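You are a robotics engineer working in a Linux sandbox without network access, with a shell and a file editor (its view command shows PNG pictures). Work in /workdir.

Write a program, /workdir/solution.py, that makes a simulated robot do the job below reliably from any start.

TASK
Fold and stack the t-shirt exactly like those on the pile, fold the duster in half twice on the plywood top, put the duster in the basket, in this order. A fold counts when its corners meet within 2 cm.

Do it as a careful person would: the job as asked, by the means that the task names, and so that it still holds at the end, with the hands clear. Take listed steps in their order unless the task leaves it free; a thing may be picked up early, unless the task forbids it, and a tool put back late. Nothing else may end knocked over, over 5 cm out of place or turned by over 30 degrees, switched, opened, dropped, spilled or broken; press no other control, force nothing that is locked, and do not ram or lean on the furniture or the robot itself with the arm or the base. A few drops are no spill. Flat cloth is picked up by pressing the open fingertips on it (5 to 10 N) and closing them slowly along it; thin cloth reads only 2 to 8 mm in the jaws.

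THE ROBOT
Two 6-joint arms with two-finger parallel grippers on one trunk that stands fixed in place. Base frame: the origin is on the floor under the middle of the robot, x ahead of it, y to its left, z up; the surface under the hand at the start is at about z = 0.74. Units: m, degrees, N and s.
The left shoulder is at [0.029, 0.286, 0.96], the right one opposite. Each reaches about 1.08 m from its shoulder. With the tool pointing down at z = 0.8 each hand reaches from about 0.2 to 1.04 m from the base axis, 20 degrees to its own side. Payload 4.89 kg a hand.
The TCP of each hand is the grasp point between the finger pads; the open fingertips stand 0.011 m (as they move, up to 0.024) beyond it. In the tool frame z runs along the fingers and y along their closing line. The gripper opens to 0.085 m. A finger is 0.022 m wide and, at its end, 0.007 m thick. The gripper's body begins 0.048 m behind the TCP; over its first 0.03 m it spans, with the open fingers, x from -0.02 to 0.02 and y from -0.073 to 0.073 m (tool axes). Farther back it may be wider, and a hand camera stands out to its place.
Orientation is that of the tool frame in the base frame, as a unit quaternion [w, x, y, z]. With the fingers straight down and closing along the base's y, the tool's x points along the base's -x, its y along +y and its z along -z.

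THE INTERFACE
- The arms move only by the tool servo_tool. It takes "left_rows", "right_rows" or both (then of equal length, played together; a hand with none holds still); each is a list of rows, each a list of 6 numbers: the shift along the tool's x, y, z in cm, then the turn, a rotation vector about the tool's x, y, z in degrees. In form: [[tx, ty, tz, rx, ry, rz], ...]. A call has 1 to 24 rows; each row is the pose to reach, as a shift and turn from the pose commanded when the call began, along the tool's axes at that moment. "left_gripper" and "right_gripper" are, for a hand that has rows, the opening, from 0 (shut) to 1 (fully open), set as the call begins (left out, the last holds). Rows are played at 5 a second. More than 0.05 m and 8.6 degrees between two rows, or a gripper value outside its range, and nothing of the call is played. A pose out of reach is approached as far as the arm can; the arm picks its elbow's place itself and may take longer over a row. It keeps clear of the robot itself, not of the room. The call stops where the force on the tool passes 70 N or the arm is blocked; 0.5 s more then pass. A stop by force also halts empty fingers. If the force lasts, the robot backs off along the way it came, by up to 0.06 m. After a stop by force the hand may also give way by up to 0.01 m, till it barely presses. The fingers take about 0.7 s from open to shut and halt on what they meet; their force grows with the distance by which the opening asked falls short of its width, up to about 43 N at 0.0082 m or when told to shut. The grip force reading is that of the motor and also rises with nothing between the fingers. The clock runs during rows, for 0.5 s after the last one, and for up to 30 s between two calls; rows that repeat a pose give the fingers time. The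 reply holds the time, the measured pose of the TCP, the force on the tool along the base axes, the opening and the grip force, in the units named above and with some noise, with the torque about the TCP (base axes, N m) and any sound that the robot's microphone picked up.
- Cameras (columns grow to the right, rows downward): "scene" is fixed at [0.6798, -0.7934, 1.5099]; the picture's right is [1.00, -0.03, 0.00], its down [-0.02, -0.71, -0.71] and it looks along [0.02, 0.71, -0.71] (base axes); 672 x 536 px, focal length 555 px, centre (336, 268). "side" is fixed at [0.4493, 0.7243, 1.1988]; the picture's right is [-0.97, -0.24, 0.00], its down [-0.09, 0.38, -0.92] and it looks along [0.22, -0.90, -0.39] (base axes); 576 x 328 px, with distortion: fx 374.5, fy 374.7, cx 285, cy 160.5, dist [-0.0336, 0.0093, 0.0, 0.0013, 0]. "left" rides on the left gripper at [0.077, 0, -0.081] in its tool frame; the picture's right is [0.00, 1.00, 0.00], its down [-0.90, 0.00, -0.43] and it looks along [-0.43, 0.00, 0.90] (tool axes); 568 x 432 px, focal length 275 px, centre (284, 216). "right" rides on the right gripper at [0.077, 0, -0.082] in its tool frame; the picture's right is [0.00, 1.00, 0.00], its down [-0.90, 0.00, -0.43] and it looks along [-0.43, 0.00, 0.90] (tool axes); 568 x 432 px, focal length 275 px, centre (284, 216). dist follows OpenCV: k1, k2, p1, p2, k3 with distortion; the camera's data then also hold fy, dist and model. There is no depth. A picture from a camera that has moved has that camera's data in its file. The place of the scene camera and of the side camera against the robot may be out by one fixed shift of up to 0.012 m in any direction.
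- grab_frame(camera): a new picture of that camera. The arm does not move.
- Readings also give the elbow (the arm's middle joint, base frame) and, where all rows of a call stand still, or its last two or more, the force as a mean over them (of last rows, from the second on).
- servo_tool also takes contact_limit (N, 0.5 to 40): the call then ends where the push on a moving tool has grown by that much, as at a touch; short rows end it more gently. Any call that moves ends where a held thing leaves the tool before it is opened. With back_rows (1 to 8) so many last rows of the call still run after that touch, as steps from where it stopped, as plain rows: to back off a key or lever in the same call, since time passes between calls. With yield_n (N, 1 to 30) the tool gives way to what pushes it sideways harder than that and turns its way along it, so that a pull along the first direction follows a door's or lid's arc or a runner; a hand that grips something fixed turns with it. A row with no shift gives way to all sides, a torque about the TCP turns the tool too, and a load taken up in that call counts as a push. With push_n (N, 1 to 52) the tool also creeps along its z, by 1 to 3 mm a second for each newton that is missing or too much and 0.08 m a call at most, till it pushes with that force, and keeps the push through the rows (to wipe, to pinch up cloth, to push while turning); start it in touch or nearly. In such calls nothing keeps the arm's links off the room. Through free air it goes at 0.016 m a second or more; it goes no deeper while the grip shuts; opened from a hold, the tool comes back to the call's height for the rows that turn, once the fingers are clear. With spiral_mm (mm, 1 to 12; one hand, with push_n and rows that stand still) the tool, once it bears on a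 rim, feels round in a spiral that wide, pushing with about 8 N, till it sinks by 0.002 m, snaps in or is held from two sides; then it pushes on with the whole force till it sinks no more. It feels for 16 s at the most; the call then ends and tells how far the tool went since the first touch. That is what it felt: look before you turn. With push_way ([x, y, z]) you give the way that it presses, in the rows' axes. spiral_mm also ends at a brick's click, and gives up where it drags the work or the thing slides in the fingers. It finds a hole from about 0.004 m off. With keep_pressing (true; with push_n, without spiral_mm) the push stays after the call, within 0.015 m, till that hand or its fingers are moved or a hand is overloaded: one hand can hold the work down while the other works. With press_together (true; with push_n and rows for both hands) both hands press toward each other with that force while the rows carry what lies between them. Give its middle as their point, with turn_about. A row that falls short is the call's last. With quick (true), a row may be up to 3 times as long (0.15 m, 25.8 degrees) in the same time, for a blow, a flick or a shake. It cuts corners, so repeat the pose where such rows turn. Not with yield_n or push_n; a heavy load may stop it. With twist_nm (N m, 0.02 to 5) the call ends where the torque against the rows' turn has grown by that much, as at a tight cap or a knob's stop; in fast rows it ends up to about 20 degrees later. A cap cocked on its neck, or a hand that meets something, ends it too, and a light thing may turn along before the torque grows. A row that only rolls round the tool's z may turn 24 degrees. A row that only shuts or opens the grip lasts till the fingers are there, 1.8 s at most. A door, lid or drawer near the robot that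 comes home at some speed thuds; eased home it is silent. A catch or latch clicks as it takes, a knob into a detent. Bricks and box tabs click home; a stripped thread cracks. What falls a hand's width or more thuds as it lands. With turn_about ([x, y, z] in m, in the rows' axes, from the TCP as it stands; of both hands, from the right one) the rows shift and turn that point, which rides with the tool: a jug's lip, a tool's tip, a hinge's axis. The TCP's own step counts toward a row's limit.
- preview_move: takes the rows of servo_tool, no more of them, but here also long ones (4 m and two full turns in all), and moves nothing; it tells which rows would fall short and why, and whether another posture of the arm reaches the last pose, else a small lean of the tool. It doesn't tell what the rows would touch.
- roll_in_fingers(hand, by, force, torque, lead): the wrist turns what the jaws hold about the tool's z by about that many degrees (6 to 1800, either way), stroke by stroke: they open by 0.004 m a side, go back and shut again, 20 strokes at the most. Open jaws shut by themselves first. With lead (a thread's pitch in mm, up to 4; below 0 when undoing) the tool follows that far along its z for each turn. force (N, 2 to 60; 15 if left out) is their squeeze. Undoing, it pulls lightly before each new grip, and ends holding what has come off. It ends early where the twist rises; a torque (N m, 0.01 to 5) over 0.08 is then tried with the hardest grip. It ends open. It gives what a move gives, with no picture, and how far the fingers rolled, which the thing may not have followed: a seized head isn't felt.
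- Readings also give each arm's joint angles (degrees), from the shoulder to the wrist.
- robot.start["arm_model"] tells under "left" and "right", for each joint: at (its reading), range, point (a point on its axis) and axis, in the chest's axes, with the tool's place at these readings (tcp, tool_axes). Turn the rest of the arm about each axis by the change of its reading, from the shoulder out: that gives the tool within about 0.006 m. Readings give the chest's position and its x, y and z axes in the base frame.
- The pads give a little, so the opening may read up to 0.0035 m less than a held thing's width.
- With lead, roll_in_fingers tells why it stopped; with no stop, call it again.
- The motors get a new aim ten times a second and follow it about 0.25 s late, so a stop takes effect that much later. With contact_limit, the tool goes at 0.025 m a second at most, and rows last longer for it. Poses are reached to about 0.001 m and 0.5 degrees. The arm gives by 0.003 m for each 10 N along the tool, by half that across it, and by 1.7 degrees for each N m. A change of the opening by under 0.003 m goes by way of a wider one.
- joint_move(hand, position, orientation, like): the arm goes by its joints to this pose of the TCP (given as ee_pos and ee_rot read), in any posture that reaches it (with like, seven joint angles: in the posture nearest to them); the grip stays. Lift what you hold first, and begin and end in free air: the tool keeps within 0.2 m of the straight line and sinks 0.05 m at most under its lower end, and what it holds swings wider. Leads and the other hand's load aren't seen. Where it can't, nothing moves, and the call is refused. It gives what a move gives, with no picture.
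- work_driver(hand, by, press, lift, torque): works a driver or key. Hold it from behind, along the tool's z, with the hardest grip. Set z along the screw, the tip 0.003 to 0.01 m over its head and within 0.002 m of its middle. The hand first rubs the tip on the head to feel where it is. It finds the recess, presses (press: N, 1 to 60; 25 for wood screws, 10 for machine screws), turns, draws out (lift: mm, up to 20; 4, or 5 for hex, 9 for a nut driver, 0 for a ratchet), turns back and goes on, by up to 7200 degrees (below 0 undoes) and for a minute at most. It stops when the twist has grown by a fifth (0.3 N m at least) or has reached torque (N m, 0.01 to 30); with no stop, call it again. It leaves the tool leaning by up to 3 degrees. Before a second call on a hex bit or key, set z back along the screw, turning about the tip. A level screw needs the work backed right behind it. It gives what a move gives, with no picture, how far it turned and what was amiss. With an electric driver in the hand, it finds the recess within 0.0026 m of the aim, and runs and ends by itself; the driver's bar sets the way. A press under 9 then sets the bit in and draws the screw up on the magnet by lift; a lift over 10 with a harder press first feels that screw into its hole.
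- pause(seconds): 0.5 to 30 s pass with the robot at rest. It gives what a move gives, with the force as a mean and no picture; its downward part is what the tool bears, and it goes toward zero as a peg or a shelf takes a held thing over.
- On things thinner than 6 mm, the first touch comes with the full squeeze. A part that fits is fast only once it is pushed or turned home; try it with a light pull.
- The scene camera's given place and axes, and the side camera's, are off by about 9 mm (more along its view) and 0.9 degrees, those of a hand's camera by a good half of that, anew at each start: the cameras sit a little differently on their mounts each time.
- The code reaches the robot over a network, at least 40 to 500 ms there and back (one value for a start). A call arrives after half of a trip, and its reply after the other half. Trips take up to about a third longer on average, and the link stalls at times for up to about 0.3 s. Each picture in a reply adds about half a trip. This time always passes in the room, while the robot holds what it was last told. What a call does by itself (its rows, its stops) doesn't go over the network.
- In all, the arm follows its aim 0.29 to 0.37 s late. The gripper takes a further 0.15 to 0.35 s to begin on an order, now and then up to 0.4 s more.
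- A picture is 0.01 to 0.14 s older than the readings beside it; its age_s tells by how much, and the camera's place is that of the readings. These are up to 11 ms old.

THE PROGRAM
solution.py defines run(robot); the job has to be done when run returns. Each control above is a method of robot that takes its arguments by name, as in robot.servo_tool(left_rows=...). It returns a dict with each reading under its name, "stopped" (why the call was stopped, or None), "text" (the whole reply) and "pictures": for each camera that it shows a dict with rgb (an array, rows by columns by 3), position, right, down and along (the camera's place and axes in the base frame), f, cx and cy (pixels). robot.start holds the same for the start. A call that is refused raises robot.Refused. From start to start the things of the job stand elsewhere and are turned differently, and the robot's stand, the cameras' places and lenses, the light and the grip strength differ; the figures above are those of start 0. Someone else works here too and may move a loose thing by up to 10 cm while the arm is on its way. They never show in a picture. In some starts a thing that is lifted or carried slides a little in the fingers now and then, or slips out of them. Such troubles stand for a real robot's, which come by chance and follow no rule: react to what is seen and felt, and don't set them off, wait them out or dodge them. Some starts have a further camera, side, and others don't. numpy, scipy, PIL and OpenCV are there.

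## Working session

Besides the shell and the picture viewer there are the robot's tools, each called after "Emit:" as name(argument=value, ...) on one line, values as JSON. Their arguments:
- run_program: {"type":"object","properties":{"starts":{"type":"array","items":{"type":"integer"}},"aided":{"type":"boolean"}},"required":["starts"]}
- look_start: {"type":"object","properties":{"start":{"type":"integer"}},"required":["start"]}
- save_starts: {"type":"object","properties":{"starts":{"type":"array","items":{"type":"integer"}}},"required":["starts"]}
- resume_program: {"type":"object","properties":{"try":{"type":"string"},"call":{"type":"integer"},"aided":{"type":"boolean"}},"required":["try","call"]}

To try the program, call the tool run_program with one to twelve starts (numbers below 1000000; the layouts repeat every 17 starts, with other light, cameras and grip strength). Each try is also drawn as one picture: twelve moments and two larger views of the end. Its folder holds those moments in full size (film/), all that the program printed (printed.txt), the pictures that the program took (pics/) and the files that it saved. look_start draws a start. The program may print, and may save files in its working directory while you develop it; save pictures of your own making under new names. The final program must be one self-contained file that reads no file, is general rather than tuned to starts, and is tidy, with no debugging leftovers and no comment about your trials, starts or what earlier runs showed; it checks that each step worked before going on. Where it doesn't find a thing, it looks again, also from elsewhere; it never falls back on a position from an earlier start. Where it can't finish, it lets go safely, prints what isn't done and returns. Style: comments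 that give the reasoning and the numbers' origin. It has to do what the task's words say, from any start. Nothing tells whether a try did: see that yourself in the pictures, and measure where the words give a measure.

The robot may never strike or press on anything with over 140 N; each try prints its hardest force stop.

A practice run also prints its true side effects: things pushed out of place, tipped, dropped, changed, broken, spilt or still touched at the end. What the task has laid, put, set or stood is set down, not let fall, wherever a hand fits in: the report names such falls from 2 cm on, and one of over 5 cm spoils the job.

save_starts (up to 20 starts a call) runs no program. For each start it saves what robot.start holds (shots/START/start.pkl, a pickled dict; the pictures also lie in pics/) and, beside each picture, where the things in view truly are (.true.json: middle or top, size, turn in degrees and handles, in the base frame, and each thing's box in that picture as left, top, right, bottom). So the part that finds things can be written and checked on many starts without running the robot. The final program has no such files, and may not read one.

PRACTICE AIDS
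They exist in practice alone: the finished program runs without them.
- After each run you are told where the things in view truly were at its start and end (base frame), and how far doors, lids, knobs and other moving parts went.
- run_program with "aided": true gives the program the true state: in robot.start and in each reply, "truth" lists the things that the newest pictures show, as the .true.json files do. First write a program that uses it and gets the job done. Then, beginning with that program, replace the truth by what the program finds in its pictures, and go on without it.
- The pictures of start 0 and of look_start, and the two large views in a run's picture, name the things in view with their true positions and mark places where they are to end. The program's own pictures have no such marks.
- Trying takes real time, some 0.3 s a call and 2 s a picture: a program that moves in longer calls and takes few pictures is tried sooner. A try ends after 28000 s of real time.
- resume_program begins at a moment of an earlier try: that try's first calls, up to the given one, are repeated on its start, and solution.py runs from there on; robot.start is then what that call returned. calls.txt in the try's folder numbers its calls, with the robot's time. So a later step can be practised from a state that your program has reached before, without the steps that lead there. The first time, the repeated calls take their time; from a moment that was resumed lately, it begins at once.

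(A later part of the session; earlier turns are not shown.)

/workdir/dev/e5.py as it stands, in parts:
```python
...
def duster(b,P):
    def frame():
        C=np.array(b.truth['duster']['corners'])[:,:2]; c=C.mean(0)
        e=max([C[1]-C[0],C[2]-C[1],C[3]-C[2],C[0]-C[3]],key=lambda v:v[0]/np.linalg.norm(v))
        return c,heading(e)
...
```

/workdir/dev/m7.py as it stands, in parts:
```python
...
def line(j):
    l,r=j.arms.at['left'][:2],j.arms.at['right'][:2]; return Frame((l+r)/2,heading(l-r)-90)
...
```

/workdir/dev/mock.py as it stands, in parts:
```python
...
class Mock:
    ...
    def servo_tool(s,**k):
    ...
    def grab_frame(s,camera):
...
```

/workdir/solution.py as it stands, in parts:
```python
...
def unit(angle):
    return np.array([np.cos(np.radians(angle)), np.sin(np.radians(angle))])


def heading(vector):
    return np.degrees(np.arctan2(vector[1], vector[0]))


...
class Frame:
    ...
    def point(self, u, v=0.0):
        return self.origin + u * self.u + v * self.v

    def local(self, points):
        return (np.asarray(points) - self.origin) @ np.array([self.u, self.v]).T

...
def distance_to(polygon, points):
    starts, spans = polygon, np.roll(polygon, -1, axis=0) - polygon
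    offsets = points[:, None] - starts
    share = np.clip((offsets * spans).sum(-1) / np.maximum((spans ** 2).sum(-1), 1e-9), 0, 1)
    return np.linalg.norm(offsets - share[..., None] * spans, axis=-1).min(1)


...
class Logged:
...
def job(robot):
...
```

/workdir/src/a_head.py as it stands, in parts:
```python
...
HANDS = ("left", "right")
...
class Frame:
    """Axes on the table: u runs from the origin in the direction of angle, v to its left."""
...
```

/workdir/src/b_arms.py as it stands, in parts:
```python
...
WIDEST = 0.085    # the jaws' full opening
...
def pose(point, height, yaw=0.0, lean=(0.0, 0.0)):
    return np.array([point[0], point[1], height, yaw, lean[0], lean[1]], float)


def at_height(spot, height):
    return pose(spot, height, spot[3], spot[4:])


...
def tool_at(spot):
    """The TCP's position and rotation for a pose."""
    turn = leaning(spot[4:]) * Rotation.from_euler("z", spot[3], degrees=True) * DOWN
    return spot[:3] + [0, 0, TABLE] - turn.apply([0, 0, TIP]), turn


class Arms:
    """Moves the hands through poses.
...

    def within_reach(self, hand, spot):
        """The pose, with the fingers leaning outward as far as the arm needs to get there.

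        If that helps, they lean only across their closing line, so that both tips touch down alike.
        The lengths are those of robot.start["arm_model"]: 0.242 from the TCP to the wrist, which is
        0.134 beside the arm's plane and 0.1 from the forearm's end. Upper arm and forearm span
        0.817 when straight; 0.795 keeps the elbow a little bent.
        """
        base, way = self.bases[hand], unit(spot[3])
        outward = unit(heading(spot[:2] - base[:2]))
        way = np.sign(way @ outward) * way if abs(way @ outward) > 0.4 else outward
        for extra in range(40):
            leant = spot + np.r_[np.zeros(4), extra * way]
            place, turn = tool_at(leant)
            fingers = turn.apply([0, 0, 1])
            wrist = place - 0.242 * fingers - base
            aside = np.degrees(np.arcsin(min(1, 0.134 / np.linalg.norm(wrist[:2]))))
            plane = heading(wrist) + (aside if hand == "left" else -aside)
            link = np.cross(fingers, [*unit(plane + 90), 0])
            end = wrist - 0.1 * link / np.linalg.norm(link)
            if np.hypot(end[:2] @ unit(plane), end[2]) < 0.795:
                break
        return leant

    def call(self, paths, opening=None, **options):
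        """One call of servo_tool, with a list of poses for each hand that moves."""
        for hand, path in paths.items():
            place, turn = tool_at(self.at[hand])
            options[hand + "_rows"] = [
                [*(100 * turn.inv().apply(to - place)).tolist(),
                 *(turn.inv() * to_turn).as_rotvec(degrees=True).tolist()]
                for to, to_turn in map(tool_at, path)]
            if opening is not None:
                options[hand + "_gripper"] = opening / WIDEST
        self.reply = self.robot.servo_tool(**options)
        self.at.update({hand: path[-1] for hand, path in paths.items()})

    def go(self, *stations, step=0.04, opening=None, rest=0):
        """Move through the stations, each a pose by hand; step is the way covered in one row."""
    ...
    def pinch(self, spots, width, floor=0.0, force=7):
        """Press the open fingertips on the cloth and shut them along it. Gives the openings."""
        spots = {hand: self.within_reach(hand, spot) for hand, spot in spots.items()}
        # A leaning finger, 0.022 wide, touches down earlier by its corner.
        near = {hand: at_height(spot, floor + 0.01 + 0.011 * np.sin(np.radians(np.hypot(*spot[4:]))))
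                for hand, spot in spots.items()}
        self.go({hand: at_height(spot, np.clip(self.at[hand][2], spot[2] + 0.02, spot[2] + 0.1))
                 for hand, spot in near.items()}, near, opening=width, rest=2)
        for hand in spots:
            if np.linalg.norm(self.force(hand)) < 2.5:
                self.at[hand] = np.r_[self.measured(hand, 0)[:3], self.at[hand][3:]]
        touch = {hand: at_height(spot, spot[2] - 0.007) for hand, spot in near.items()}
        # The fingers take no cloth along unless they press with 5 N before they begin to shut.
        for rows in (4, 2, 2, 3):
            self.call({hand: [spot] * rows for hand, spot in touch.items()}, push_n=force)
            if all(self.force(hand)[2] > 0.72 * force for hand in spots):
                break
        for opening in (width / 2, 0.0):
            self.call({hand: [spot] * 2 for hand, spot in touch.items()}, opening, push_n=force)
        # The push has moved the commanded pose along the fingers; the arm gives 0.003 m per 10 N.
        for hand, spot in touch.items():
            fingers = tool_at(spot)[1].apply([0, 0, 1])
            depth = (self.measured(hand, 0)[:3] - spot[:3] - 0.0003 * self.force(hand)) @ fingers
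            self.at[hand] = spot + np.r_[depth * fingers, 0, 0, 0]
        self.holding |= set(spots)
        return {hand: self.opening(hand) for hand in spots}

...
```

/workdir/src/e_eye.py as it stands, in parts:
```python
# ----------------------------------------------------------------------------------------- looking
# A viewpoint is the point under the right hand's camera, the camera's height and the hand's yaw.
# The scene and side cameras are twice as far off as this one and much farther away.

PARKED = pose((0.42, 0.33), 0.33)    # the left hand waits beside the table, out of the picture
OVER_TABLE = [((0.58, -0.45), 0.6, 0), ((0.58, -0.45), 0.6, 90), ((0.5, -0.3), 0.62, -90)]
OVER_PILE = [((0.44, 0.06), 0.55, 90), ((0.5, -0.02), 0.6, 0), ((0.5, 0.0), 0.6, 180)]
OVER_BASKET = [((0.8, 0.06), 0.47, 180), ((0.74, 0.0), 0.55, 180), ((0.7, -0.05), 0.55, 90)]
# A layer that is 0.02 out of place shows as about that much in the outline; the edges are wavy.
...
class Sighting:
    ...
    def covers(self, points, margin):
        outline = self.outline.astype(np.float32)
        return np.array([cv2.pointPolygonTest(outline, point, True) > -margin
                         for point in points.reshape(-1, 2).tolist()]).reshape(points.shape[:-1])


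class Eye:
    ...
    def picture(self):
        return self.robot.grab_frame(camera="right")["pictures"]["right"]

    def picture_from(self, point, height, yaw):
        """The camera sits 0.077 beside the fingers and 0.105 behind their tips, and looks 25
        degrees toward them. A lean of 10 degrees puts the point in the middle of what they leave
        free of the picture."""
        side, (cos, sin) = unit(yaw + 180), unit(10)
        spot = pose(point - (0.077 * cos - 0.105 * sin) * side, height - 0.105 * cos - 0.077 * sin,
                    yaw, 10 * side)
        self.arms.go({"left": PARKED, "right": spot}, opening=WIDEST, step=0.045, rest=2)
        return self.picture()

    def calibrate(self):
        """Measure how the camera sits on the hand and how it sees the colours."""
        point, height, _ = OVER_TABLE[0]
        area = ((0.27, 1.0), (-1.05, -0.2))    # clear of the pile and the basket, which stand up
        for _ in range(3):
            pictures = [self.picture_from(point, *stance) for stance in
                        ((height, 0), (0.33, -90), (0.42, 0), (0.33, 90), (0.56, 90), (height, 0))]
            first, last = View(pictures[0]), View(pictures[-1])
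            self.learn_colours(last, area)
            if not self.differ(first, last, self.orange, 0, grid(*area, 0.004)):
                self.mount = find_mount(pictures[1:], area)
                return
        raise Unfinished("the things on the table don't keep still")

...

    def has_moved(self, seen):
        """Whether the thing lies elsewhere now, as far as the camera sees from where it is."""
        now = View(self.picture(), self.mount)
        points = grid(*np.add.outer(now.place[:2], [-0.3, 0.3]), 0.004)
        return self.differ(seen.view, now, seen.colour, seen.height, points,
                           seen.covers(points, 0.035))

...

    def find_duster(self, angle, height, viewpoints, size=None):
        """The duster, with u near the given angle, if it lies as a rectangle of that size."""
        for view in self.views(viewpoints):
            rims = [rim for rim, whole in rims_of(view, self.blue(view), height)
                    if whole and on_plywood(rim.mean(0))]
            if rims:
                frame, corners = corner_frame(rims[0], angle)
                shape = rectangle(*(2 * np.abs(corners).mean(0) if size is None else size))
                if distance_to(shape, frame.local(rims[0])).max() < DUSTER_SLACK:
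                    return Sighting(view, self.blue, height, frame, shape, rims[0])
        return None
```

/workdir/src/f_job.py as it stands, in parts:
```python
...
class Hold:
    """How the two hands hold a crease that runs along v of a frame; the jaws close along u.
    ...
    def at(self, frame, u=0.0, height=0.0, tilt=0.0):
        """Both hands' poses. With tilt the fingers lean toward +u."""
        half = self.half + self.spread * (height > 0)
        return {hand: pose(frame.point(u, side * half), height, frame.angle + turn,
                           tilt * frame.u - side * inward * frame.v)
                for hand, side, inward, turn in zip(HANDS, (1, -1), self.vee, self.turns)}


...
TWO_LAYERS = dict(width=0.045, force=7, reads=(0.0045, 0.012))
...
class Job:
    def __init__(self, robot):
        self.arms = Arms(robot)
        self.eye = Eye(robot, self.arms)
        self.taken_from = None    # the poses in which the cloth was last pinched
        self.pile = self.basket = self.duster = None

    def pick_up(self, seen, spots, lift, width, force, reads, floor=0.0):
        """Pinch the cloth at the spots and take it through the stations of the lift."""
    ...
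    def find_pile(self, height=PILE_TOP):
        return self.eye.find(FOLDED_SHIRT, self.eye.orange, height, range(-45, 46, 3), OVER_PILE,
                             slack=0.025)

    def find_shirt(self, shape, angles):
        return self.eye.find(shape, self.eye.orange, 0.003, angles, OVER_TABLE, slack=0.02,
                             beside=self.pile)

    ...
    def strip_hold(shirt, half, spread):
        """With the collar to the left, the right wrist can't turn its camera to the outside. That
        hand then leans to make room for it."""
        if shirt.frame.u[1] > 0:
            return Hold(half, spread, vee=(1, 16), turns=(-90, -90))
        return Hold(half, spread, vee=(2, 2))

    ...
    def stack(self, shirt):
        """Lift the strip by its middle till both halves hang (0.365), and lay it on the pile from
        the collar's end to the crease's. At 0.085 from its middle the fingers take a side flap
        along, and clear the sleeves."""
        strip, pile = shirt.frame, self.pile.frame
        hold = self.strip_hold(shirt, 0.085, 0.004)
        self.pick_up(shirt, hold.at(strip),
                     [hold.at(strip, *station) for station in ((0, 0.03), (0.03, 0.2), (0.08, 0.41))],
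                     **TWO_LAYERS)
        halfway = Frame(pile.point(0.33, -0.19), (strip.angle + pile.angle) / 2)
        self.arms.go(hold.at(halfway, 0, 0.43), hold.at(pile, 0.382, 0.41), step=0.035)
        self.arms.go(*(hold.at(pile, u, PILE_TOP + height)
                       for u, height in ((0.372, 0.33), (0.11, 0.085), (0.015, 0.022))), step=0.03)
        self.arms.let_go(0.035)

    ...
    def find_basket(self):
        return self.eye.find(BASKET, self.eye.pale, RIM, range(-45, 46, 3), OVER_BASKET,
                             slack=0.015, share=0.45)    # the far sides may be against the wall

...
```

```bash
cd /workdir && tail -12 dev/e5_good_shirt.py | cut -c1-260; for s in 0 6; do grep -A14 'truth orange' runs/011_start$s/log.txt | sed -n 16,30p | sed -E 's/ F\[[^]]*\]//g; s/ e\[[^]]*\]//g' | grep -E 'over|lift|carry|lay|!!' | cut -c1-150; done; for s in 1 3; do sed -n 28,52p runs/011_start$s/log.txt | sed -E 's/ F\[[^]]*\]//g; s/ e\[[^]]*\]//g' | grep -E 'over|lift|carry|drag|!!' | cut -c1-150; done; grep -E 'stack|draw' tmp/mock_start1/log.txt | sed -E 's/ F\[[^]]*\]//g' | cut -c1-140
```

```text
    b.go(tag='carry',step=0.03,right=[reach('right',p,unit(30)) for p in W])
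    unpinch(b,['right'],0.06)
    b.go(right=pose((0.55,-0.28),0.3,0),tag='off'); b.go(left=pose((0.74,k[1]),0.25,0,(0,0)),grip={'left':0.085},tag='look')
    snap(b,'left','side'); b.tell('duster')
def run(robot):
    b=Bot(robot); c=robot.start['truth']; c=[t for t in c if t['name']=='wash basket'][0]['top'][0]
    P=dict(steps=(0.5,0),spread=0.02,tilt=25,rot=10,v=0.10,lean=14,vee=(0,8),sp3=0.008,dsteps=(0.5,0),d1turn=0,d1e=0.10,d1spread=0.004,dtilt=25,d3off=0,d3w=0.05,d4='mid')
    if c==0.817: P.update(v=0.085,lean=17,vee=(4,14),d4='crease',d3w=0.065)      # 6
    if c==0.832: P.update(d1turn=90,d1e=0.08,d4='near',dtilt=0,d3off=0.015)      # 0
    if c==0.802: P.update(d4='free',vee=(0,0))      # 1
    if c not in (0.817,0.832,0.802): P.update(v=0.085,vee=(6,6),d1e=0.085)      # 3
    shirt(b,P); duster(b,P)
      !! again ['left']
#26 [1295s t=81.6] over | l [0.376, -0.426, 0.772] o0.0554 | r [0.582, -0.435, 0.769] o0.0071
#31 [1629s t=93.8] lift | l [0.375, -0.36, 1.158] o0.0065 | r [0.59, -0.376, 1.162] o0.0069
#34 [1772s t=100.1] carry | l [0.631, 0.196, 1.169] o0.0065 | r [0.629, -0.017, 1.174] o0.0065
#37 [1946s t=106.0] lay | l [0.272, 0.198, 0.826] o0.0065 | r [0.273, -0.017, 0.826] o0.0065
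#45 [2031s t=123.3] over | l [0.74, 0.183, 0.774] o0.0502 | r [0.777, -0.052, 0.779] o0.0499
#25 [1028s t=67.5] lift | l [0.394, -0.351, 1.16] o0.0073 | r [0.582, -0.386, 1.162] o0.0071
#28 [1119s t=72.4] carry | l [0.631, 0.183, 1.173] o0.0072 | r [0.63, -0.0, 1.171] o0.0069
#31 [1252s t=77.2] lay | l [0.27, 0.184, 0.822] o0.0072 | r [0.271, -0.001, 0.824] o0.0069
#39 [1326s t=91.6] over | l [0.728, 0.172, 0.776] o0.0503 | r [0.715, -0.025, 0.777] o0.0498
#43 [1360s t=101.2] lift | l [0.746, 0.166, 1.083] o0.0024 | r [0.732, -0.022, 1.083] o0.0026
#46 [1375s t=104.8] carry | l [0.648, -0.155, 0.988] o0.0024 | r [0.65, -0.345, 0.986] o0.0026
#47 [1389s t=108.6] lay | l [0.4, -0.154, 0.772] o0.0024 | r [0.399, -0.345, 0.77] o0.0032
#35 [1059s t=91.6] over | l [0.573, -0.342, 0.774] o0.045 | r [0.367, -0.336, 0.777] o0.0451
#41 [1505s t=111.5] lift | l [0.573, -0.249, 1.169] o0.0065 | r [0.365, -0.244, 1.175] o0.0054
#44 [1638s t=116.1] carry | l [0.634, 0.195, 1.171] o0.0048 | r [0.626, -0.013, 1.174] o0.0045
#55 [1877s t=135.2] over | l [0.72, 0.206, 0.778] o0.0501 | r [0.693, 0.007, 0.777] o0.0499
#35 [1264s t=95.5] over | l [0.558, -0.341, 0.774] o0.0455 | r [0.39, -0.338, 0.773] o0.0452
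#39 [1722s t=110.2] lift | l [0.563, -0.245, 1.173] o0.0072 | r [0.389, -0.248, 1.172] o0.008
#42 [1846s t=115.7] carry | l [0.634, 0.185, 1.173] o0.0058 | r [0.636, -0.001, 1.175] o0.0063
#53 [2052s t=137.9] over | l [0.719, 0.205, 0.779] o0.0502 | r [0.713, 0.002, 0.777] o0.0505
#57 [2091s t=150.0] lift | l [0.725, 0.205, 1.081] o0.0031 | r [0.714, 0.002, 1.081] o0.0074
#60 [2109s t=154.7] carry | l [0.656, -0.149, 0.989] o0.0031 | r [0.657, -0.353, 0.988] o0.0074
      == draw_nearer
#45 [5s t=87.7] draw_nearer/pick_up/go | l [0.517, 0.053, 1.003] o0.085 | r [0.487, -0.269, 1.067] o0.085
#46 [5s t=91.4] draw_nearer/pick_up/go | l [0.587, -0.146, 0.856] o0.085 | r [0.376, -0.138, 0.856] o0.085
#49 [5s t=94.6] draw_nearer/pick_up/pinch push | l [0.586, -0.146, 0.767] o0.04 | r [0.375, -0.138, 0.767] o0.04
#50 [5s t=95.7] draw_nearer/pick_up/pinch push | l [0.586, -0.146, 0.767] o0.02 | r [0.375, -0.138, 0.767] o0.02
#51 [5s t=96.8] draw_nearer/pick_up/pinch shut | l [0.586, -0.146, 0.767] o0.005 | r [0.375, -0.138, 0.767] o0.005
#52 [5s t=98.7] draw_nearer/pick_up/go | l [0.594, -0.01, 0.821] o0.005 | r [0.377, -0.003, 0.821] o0.005
#53 [5s t=100.0] draw_nearer/let_go/go | l [0.594, -0.01, 0.821] o0.04 | r [0.377, -0.003, 0.821] o0.04
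#54 [6s t=101.7] draw_nearer/let_go/go | l [0.594, -0.01, 0.941] o0.04 | r [0.377, -0.003, 0.941] o0.04
      == stack
#60 [6s t=116.3] stack/pick_up/go | l [0.501, -0.042, 1.003] o0.085 | r [0.468, -0.339, 1.067] o0.085
#61 [6s t=120.0] stack/pick_up/go | l [0.561, -0.309, 0.856] o0.085 | r [0.389, -0.303, 0.856] o0.085
#64 [7s t=123.2] stack/pick_up/pinch push | l [0.561, -0.31, 0.767] o0.04499999999999999 | r [0.389, -0.303, 0.767] o0.04499999999999999
#65 [7s t=124.3] stack/pick_up/pinch push | l [0.561, -0.31, 0.767] o0.022499999999999996 | r [0.389, -0.303, 0.767] o0.022499999999999996
#66 [7s t=125.4] stack/pick_up/pinch shut | l [0.561, -0.31, 0.767] o0.005 | r [0.389, -0.303, 0.767] o0.005
#67 [7s t=128.7] stack/pick_up/go | l [-0.063, 0.336, 0.878] o0.005 | r [0.382, -0.383, 1.176] o0.005
```

```bash
cd /workdir && python3 - <<'EOF'
import re
p='src/f_job.py'; s=open(p).read()
old=s[s.index("        self.pick_up(shirt, hold.at(strip),"):s.index("        halfway = Frame(")]
new='''        way = np.sign(strip.u[1])
        self.pick_up(shirt, hold.at(strip),
                     [hold.at(strip, way * u, height)
                      for u, height in ((0, 0.03), (0.03, 0.2), (0.09, 0.41))], **TWO_LAYERS)
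'''
s=s.replace(old,new); open(p,'w').write(s)
p='src/e_eye.py'; s=open(p).read()
s=s.replace("OVER_BASKET = [((0.8, 0.06), 0.47, 180), ((0.74, 0.0), 0.55, 180), ((0.7, -0.05), 0.55, 90)]","OVER_BASKET = [((0.84, 0.06), 0.48, 180), ((0.76, 0.04), 0.55, 90), ((0.76, -0.02), 0.55, 0)]")
open(p,'w').write(s)
EOF
for s in 1 4 15 2 7; do echo "-- $s"; python3 dev/m7.py $s; done
cat > /tmp/c.py <<'EOF'
import sys,glob; sys.path.insert(0,'/workdir/dev'); from mock import *
exec(''.join(open(f).read() for f in sorted(glob.glob('/workdir/src/[a-z]_*.py'))))
for x,y,a,h,vee in [(0.4825,-0.368,86,0.40,(0,14)),(0.488,-0.368,80,0.40,(0,17)),(0.47,-0.36,87,0.41,(1,16)),(0.47,-0.30,87,0.41,(1,16)),(0.52,-0.36,87,0.41,(1,16)),(0.55,-0.33,80,0.41,(1,16)),(0.55,-0.33,70,0.41,(1,16))]:
    m=Mock(0); A=Arms(m); H=Hold(0.085 if vee[1]!=14 else 0.1,0.004,vee,(-90,-90)); f=Frame((x,y),a)
    A.go(H.at(f,0,h-0.1)); A.go(H.at(f,0,h)); A.go(H.at(f,0,h)); print(x,y,a,h,m.servo_tool(left_rows=[[0]*6])['text'])
EOF
python3 /tmp/c.py
```

```text
-- 1
#61 [8s t=120.0] stack/pick_up/go | l [0.561, -0.309, 0.856] | r [0.389, -0.303, 0.856]
      !! arms: 0.024 w1-w3 [46, 66, 0, 28, 93, 89, -136.0] [-3, -7, 0, 144, 139, 90, -1.0]
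#67 [8s t=128.9] stack/pick_up/go | l [0.561, -0.22, 1.175] | r [0.388, -0.213, 1.176]
      !! arms: -0.016 w1-w3 [45, 44, 0, 27, 81, 100, -138.0] [12, -18, 0, 101, 85, 91, 14.0]
#68 [8s t=132.4] new/stack/go | l [0.632, 0.18, 1.176] | r [0.632, 0, 1.176]
      !! arms: -0.009 w1-w3 [9, 15, 0, 68, 83, 88, -81.0] [25, 30, 0, 48, 78, 88, -65.0]
#76 [9s t=151.6] <genexpr>/picture_from/go | l [0.42, 0.33, 1.096] | r [0.76, 0.085, 1.196]
      !! range right: [ 19.  53.   0.  10.  74.  63. -68.] [-7, -20, 0, 113, 93, 90, -7.0] [19, 53, 0, 10, 74, 63, -68.0]
#78 [9s t=155.5] <genexpr>/picture_from/go | l [0.42, 0.33, 1.096] | r [0.809, -0.021, 1.198]
      !! range right: [ 20.  52.   0.  11.  76.  69. -51.] [-7, -20, 0, 113, 93, 90, -7.0] [21, 44, 0, 27, 91, 97, 20.0]
Done: fold and stack the t-shirt
Stopped: no flat duster is to be seen. Not done: fold the duster twice; put the duster in the basket
time 158 calls 59
-- 4
#61 [5s t=120.6] stack/pick_up/go | l [0.561, -0.31, 0.856] | r [0.389, -0.304, 0.856]
      !! arms: 0.024 w1-w3 [46, 66, 0, 28, 93, 89, -136.0] [-3, -7, 0, 144, 139, 90, -1.0]
#67 [5s t=129.5] stack/pick_up/go | l [0.561, -0.22, 1.175] | r [0.388, -0.214, 1.176]
      !! arms: -0.016 w1-w3 [45, 44, 0, 27, 81, 100, -138.0] [12, -18, 0, 101, 85, 90, 14.0]
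#68 [6s t=133.0] new/stack/go | l [0.632, 0.18, 1.176] | r [0.632, 0.001, 1.176]
      !! arms: -0.009 w1-w3 [9, 15, 0, 68, 83, 88, -80.0] [25, 30, 0, 48, 78, 88, -65.0]
#76 [6s t=152.2] <genexpr>/picture_from/go | l [0.42, 0.33, 1.096] | r [0.76, 0.086, 1.196]
      !! range right: [ 19.  53.   0.  10.  74.  63. -68.] [-7, -20, 0, 113, 93, 90, -7.0] [19, 53, 0, 10, 74, 63, -68.0]
#78 [6s t=156.1] <genexpr>/picture_from/go | l [0.42, 0.33, 1.096] | r [0.809, -0.02, 1.198]
      !! range right: [ 20.  52.   0.  12.  76.  72. -44.] [-7, -20, 0, 113, 93, 90, -7.0] [21, 44, 0, 27, 91, 97, 20.0]
Done: fold and stack the t-shirt
Stopped: no flat duster is to be seen. Not done: fold the duster twice; put the duster in the basket
time 159 calls 59
-- 15
#61 [5s t=120.8] stack/pick_up/go | l [0.559, -0.309, 0.856] | r [0.388, -0.305, 0.856]
      !! arms: 0.024 w1-w3 [46, 66, 0, 29, 93, 89, -135.0] [-3, -7, 0, 145, 139, 90, -2.0]
#67 [5s t=129.7] stack/pick_up/go | l [0.559, -0.219, 1.175] | r [0.386, -0.215, 1.176]
      !! arms: -0.015 w1-w3 [45, 44, 0, 28, 82, 100, -137.0] [12, -19, 0, 101, 84, 90, 14.0]
#68 [6s t=133.2] new/stack/go | l [0.632, 0.18, 1.176] | r [0.632, 0.001, 1.176]
      !! arms: -0.008 w1-w3 [9, 15, 0, 68, 83, 88, -80.0] [25, 30, 0, 48, 78, 88, -65.0]
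#76 [6s t=152.4] <genexpr>/picture_from/go | l [0.42, 0.33, 1.096] | r [0.76, 0.086, 1.196]
      !! range right: [ 19.  53.   0.  10.  74.  63. -68.] [-7, -20, 0, 113, 93, 90, -7.0] [19, 53, 0, 10, 74, 63, -68.0]
#78 [7s t=156.3] <genexpr>/picture_from/go | l [0.42, 0.33, 1.096] | r [0.809, -0.02, 1.198]
      !! range right: [ 20.  52.   0.  12.  76.  72. -44.] [-7, -20, 0, 113, 93, 90, -7.0] [21, 44, 0, 27, 91, 97, 20.0]
Done: fold and stack the t-shirt
Stopped: no flat duster is to be seen. Not done: fold the duster twice; put the duster in the basket
time 159 calls 59
-- 2
#24 [2s t=45.5] fold_near_side/fold_side/go | l [0.39, -0.103, 0.776] | r [0.278, -0.733, 0.776]
      !! pile left: w3 z0.817 [52, 36, 0, 114, 170, 106, 129.0] [-93, 14, 0, 153, 171, 65, 7.0]
#25 [2s t=46.8] fold_side/let_go/go | l [0.39, -0.103, 0.776] | r [0.278, -0.733, 0.776]
      !! pile left: w3 z0.817 [52, 36, 0, 114, 170, 106, 129.0] [-93, 14, 0, 153, 171, 65, 7.0]
#46 [3s t=91.2] stack/pick_up/go | l [0.384, -0.426, 0.856] | r [0.56, -0.458, 0.855]
      !! arms: 0.003 w1-upper [62, 68, 0, 27, 98, 95, 52.0] [-19, 20, 0, 108, 113, 92, -8.0]
#52 [4s t=100.1] stack/pick_up/go | l [0.39, -0.337, 1.175] | r [0.58, -0.37, 1.175]
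      !! arms: -0.018 w1-upper [62, 45, 0, 27, 85, 106, 50.0] [-9, 12, 0, 69, 65, 90, 0.0]
#53 [4s t=104.4] new/stack/go | l [0.633, 0.179, 1.176] | r [0.632, -0.005, 1.175]
      !! arms: -0.004 w1-upper [10, 16, 0, 67, 83, 89, -80.0] [20, 23, 0, 60, 89, 75, 111.0]
Done: fold and stack the t-shirt
Done: fold the duster twice
Done: put the duster in the basket
time 209 calls 78
-- 7
#52 [4s t=99.9] stack/pick_up/go | l [0.373, -0.349, 1.174] | r [0.569, -0.355, 1.175]
      !! arms: -0.053 w1-upper [65, 46, 0, 27, 86, 114, 61.0] [-7, 11, 0, 71, 66, 91, -5.0]
#53 [4s t=104.2] new/stack/go | l [0.632, 0.18, 1.176] | r [0.632, -0.005, 1.175]
      !! arms: -0.040 w1-upper [10, 16, 0, 67, 83, 89, -80.0] [20, 23, 0, 60, 89, 75, 110.0]
Done: fold and stack the t-shirt
Done: fold the duster twice
Done: put the duster in the basket
time 209 calls 78
0.4825 -0.368 86 0.4 arms: -0.061 w1-upper
0.488 -0.368 80 0.4 arms: -0.033 w1-upper
0.47 -0.36 87 0.41 arms: -0.054 w1-upper
0.47 -0.3 87 0.41 t:
0.52 -0.36 87 0.41 arms: -0.062 w1-upper
0.55 -0.33 80 0.41 arms: -0.007 w1-upper
0.55 -0.33 70 0.41 t:
```

```bash
cd /workdir && python3 - <<'EOF'
p='src/b_arms.py'; s=open(p).read()
old=s[s.index("    def within_reach("):s.index("    def call(")]
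new='''    def reaches(self, hand, spot):
        """Whether the arm gets to the pose with its elbow still a little bent.

        The lengths are those of robot.start["arm_model"]: 0.242 from the TCP to the wrist, which is
        0.134 beside the arm's plane and 0.1 from the forearm's end. Upper arm and forearm span
        0.817 when straight.
        """
        place, turn = tool_at(spot)
        fingers = turn.apply([0, 0, 1])
        wrist = place - 0.242 * fingers - self.bases[hand]
        aside = np.degrees(np.arcsin(min(1, 0.134 / np.linalg.norm(wrist[:2]))))
        plane = heading(wrist) + (aside if hand == "left" else -aside)
        link = np.cross(fingers, [*unit(plane + 90), 0])
        end = wrist - 0.1 * link / np.linalg.norm(link)
        return np.hypot(end[:2] @ unit(plane), end[2]) < 0.795

    def outward(self, hand, point):
        return unit(heading(point[:2] - self.bases[hand][:2]))

    def within_reach(self, hand, spot):
        """The pose, with the fingers leaning outward as far as the arm needs to get there.

        If that helps, they lean only across their closing line, so that both tips land alike.
        """
        way, outward = unit(spot[3]), self.outward(hand, spot)
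        way = np.sign(way @ outward) * way if abs(way @ outward) > 0.4 else outward
        for extra in range(40):
            leant = spot + np.r_[np.zeros(4), extra * way]
            if self.reaches(hand, leant):
                break
        return leant

'''
s=s.replace(old,new)
s=s.replace('''        near = {hand: at_height(spot, floor + 0.01 + 0.011 * np.sin(np.radians(np.hypot(*spot[4:]))))
                for hand, spot in spots.items()}''','''        near = {hand: at_height(spot, floor + 0.01 + 0.011 * unit(np.hypot(*spot[4:]))[1])
                for hand, spot in spots.items()}''')
open(p,'w').write(s)

p='src/e_eye.py'; s=open(p).read()
old=s[s.index("    def picture_from("):s.index("    def calibrate(")]
new='''    def picture_from(self, point, distance, yaw):
        """The camera sits 0.077 beside the fingers and 0.105 behind their tips. The middle of what
        they leave free of its picture is 10 degrees off their line. That ray is aimed at the point,
        from as nearly above as the arm reaches."""
        cos, sin = unit(10)
        tips_to_point = [0.077 - distance * sin, 0, distance * cos - 0.105]
        for extra in range(30):
            spot = pose(point, 0, yaw, extra * self.arms.outward("right", point) - 10 * unit(yaw))
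            spot[:3] -= tool_at(spot)[1].apply(tips_to_point)
            if self.arms.reaches("right", spot):
                break
        self.arms.go({"left": PARKED, "right": spot}, opening=WIDEST, step=0.045, rest=2)
        return self.picture()

'''
s=s.replace(old,new)
s=s.replace('''# A viewpoint is the point under the right hand's camera, the camera's height and the hand's yaw.
# The scene and side cameras are twice as far off as this one and much farther away.''','''# All measuring is done with the right hand's camera, whose error can be found by moving it.
# A viewpoint is the point on the table that it looks at, its distance and the hand's yaw.''')
s=s.replace("OVER_BASKET = [((0.84, 0.06), 0.48, 180), ((0.76, 0.04), 0.55, 90), ((0.76, -0.02), 0.55, 0)]","OVER_BASKET = [((0.82, 0.07), 0.5, 180), ((0.78, 0.0), 0.6, 90), ((0.76, -0.02), 0.6, 0)]")
s=s.replace('''        point, height, _ = OVER_TABLE[0]
''','''        point, far, _ = OVER_TABLE[0]
''').replace("((height, 0), (0.33, -90), (0.42, 0), (0.33, 90), (0.56, 90), (height, 0))","((far, 0), (0.33, -90), (0.42, 0), (0.33, 90), (0.56, 90), (far, 0))")
open(p,'w').write(s)

p='src/f_job.py'; s=open(p).read()
s=s.replace("return Hold(half, spread, vee=(2, 2))","return Hold(half, spread, vee=(4, 4))")
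s=s.replace("((0, 0.03), (0.03, 0.2), (0.09, 0.41))","((0, 0.03), (0.04, 0.2), (0.11, 0.41))")
s=s.replace("self.pile = self.basket = self.duster = None","self.pile = self.basket = self.duster = self.find_packet = None")
open(p,'w').write(s)
EOF
cat > dev/watch.py <<'EOF'

def _watch(robot):
    say=robot.say
    def show(S): return S and f"{np.round(S.frame.origin,3).tolist()} {S.frame.angle:.1f} size {np.round(np.ptp(S.shape,axis=0),3).tolist()} worst {np.round(np.percentile(distance_to(S.shape,S.frame.local(S.edges[S.covers(S.edges,0.04)])),[50,90,100]),3).tolist()}"
    def spy(cls,name,fmt):
        old=getattr(cls,name)
        def new(self,*a,**k):
            r=old(self,*a,**k); say(f'   {name}:',fmt(self,r)); return r
        setattr(cls,name,new)
    spy(Eye,'find',lambda s,r:show(r)); spy(Eye,'find_duster',lambda s,r:show(r)); spy(Eye,'has_moved',lambda s,r:r)
    spy(Eye,'calibrate',lambda s,r:(np.round(1000*s.mount,1).tolist(),round(float(s.orange_level),3)))
    spy(Arms,'pinch',lambda s,r:r)
    globals()['print']=lambda *a:(say('   PRINT',*a),__builtins__['print'](*a) if isinstance(__builtins__,dict) else __builtins__.print(*a))
    def peek(job,hand,target,eye,yaw):
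        d=np.subtract(target,eye); t=np.degrees(np.arctan2(np.hypot(*d[:2]),-d[2]))
        spot=pose(eye,eye[2],yaw,(t-10)*unit(yaw)); spot[:3]-=tool_at(spot)[1].apply([0.077,0,-0.105])
        try:
            job.arms.go({hand:at_height(spot,spot[2]+0.12)},{hand:spot},rest=2,step=0.045); robot.grab_frame(camera=hand); job.arms.go({hand:at_height(spot,spot[2]+0.12)},step=0.045)
        except Interrupted as e: say('   peek',e)
    old_fold=Job.fold_duster; old_away=Job.put_duster_away
    def fold(self):
        if PEEK:
            p=self.pile.frame; peek(self,'right',(*p.point(0.31,-0.14),0.045),(*p.point(0.31,-0.33),0.17),90)
        old_fold(self)
        if PEEK:
            G=self.duster.frame; peek(self,'right',(*G.point(0.06,0),0.0),(*G.point(0.06,-0.2),0.2),G.angle+90)
    Job.fold_duster=fold
_run=run
def run(robot):
    robot=Logged(robot); _watch(robot)
    try: _run(robot)
    except Exception:
        import traceback; robot.say('      !!',traceback.format_exc()); raise
PEEK=True
EOF
for s in 1 0 8; do echo "-- $s"; python3 dev/m7.py $s; done; cat > dev/build.sh <<'EOF'
#!/bin/bash
# build.sh [dev files...] : solution.py = src + the dev files
cd /workdir; cat src/[a-z]_*.py "$@" > solution.py; python3 -m py_compile solution.py && echo built
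EOF
chmod +x dev/build.sh
```

```text
-- 1
#61 [6s t=120.0] stack/pick_up/go | l [0.561, -0.309, 0.856] | r [0.388, -0.303, 0.856]
      !! arms: 0.028 w1-w3 [46, 66, 0, 28, 93, 89, -136.0] [-3, -8, 0, 146, 142, 90, -1.0]
#67 [7s t=128.9] stack/pick_up/go | l [0.564, -0.2, 1.176] | r [0.388, -0.193, 1.176]
      !! arms: -0.000 w1-w3 [43, 43, 0, 27, 78, 97, -139.0] [16, -18, 0, 101, 87, 91, 18.0]
#68 [7s t=132.4] new/stack/go | l [0.632, 0.181, 1.176] | r [0.632, -0, 1.176]
      !! arms: 0.005 w1-w3 [9, 15, 0, 68, 84, 86, -81.0] [24, 29, 0, 50, 80, 86, -66.0]
Done: fold and stack the t-shirt
Done: fold the duster twice
Done: put the duster in the basket
time 234 calls 89
-- 0
#46 [6s t=91.0] stack/pick_up/go | l [0.38, -0.437, 0.856] | r [0.561, -0.447, 0.855]
      !! arms: -0.020 w1-upper [64, 68, 0, 28, 102, 101, 60.0] [-17, 21, 0, 108, 113, 94, -13.0]
#48 [6s t=92.7] pick_up/pinch/go | l [0.382, -0.437, 0.777] | r [0.561, -0.447, 0.778]
      !! arms: 0.024 w1-upper [63, 73, 0, 27, 105, 97, 59.0] [-17, 28, 0, 111, 124, 94, -13.0]
#52 [6s t=99.9] stack/pick_up/go | l [0.379, -0.327, 1.175] | r [0.572, -0.337, 1.175]
      !! arms: -0.018 w1-upper [62, 45, 0, 27, 82, 106, 58.0] [-6, 11, 0, 70, 65, 91, -2.0]
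#53 [6s t=104.2] new/stack/go | l [0.632, 0.18, 1.176] | r [0.632, -0.005, 1.175]
      !! arms: -0.005 w1-upper [10, 16, 0, 67, 83, 89, -80.0] [20, 23, 0, 60, 89, 75, 110.0]
Done: fold and stack the t-shirt
Done: fold the duster twice
Done: put the duster in the basket
time 208 calls 78
-- 8
#24 [3s t=45.7] fold_near_side/fold_side/go | l [0.385, -0.104, 0.776] | r [0.282, -0.736, 0.776]
      !! pile left: w3 z0.817 [52, 36, 0, 114, 169, 107, 130.0] [-92, 14, 0, 153, 170, 65, 8.0]
#25 [3s t=47.0] fold_side/let_go/go | l [0.385, -0.104, 0.776] | r [0.282, -0.736, 0.776]
      !! pile left: w3 z0.817 [52, 36, 0, 114, 169, 107, 130.0] [-92, 14, 0, 153, 170, 65, 8.0]
#46 [6s t=91.4] stack/pick_up/go | l [0.383, -0.427, 0.856] | r [0.561, -0.457, 0.855]
      !! arms: 0.004 w1-upper [62, 67, 0, 28, 99, 96, 53.0] [-18, 20, 0, 108, 113, 93, -9.0]
#52 [6s t=100.3] stack/pick_up/go | l [0.394, -0.318, 1.175] | r [0.583, -0.349, 1.175]
      !! arms: 0.005 w1-upper [60, 44, 0, 27, 81, 101, 49.0] [-7, 13, 0, 69, 65, 89, 2.0]
#53 [7s t=104.4] new/stack/go | l [0.632, 0.18, 1.176] | r [0.632, -0.005, 1.175]
      !! arms: 0.018 w1-upper [10, 16, 0, 67, 83, 89, -80.0] [20, 23, 0, 60, 89, 75, 110.0]
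Done: fold and stack the t-shirt
Done: fold the duster twice
Done: put the duster in the basket
time 209 calls 78
```

```bash
cd /workdir && cat > dev/survey.py <<'EOF'

class _Stop(Exception): pass
def run(robot):
    job=Job(robot)
    def pinch(*a,**k): raise _Stop
    job.arms.pinch=pinch
    for f in (job.fold_and_stack_shirt,job.fold_duster):
        try: f()
        except _Stop: job.arms.go({h:at_height(job.arms.at[h],0.2) for h in HANDS})
    job.find_basket(); job.find_pile(); job.find_shirt(FLAT_SHIRT, range(-180, 180, 5))
EOF
sed -i 's/^PEEK=True/PEEK=globals().get("PEEK",False)/' dev/watch.py; echo 'PEEK=True' > dev/peek.py
dev/build.sh dev/proxy.py dev/survey.py dev/watch.py
```

```text
built
```

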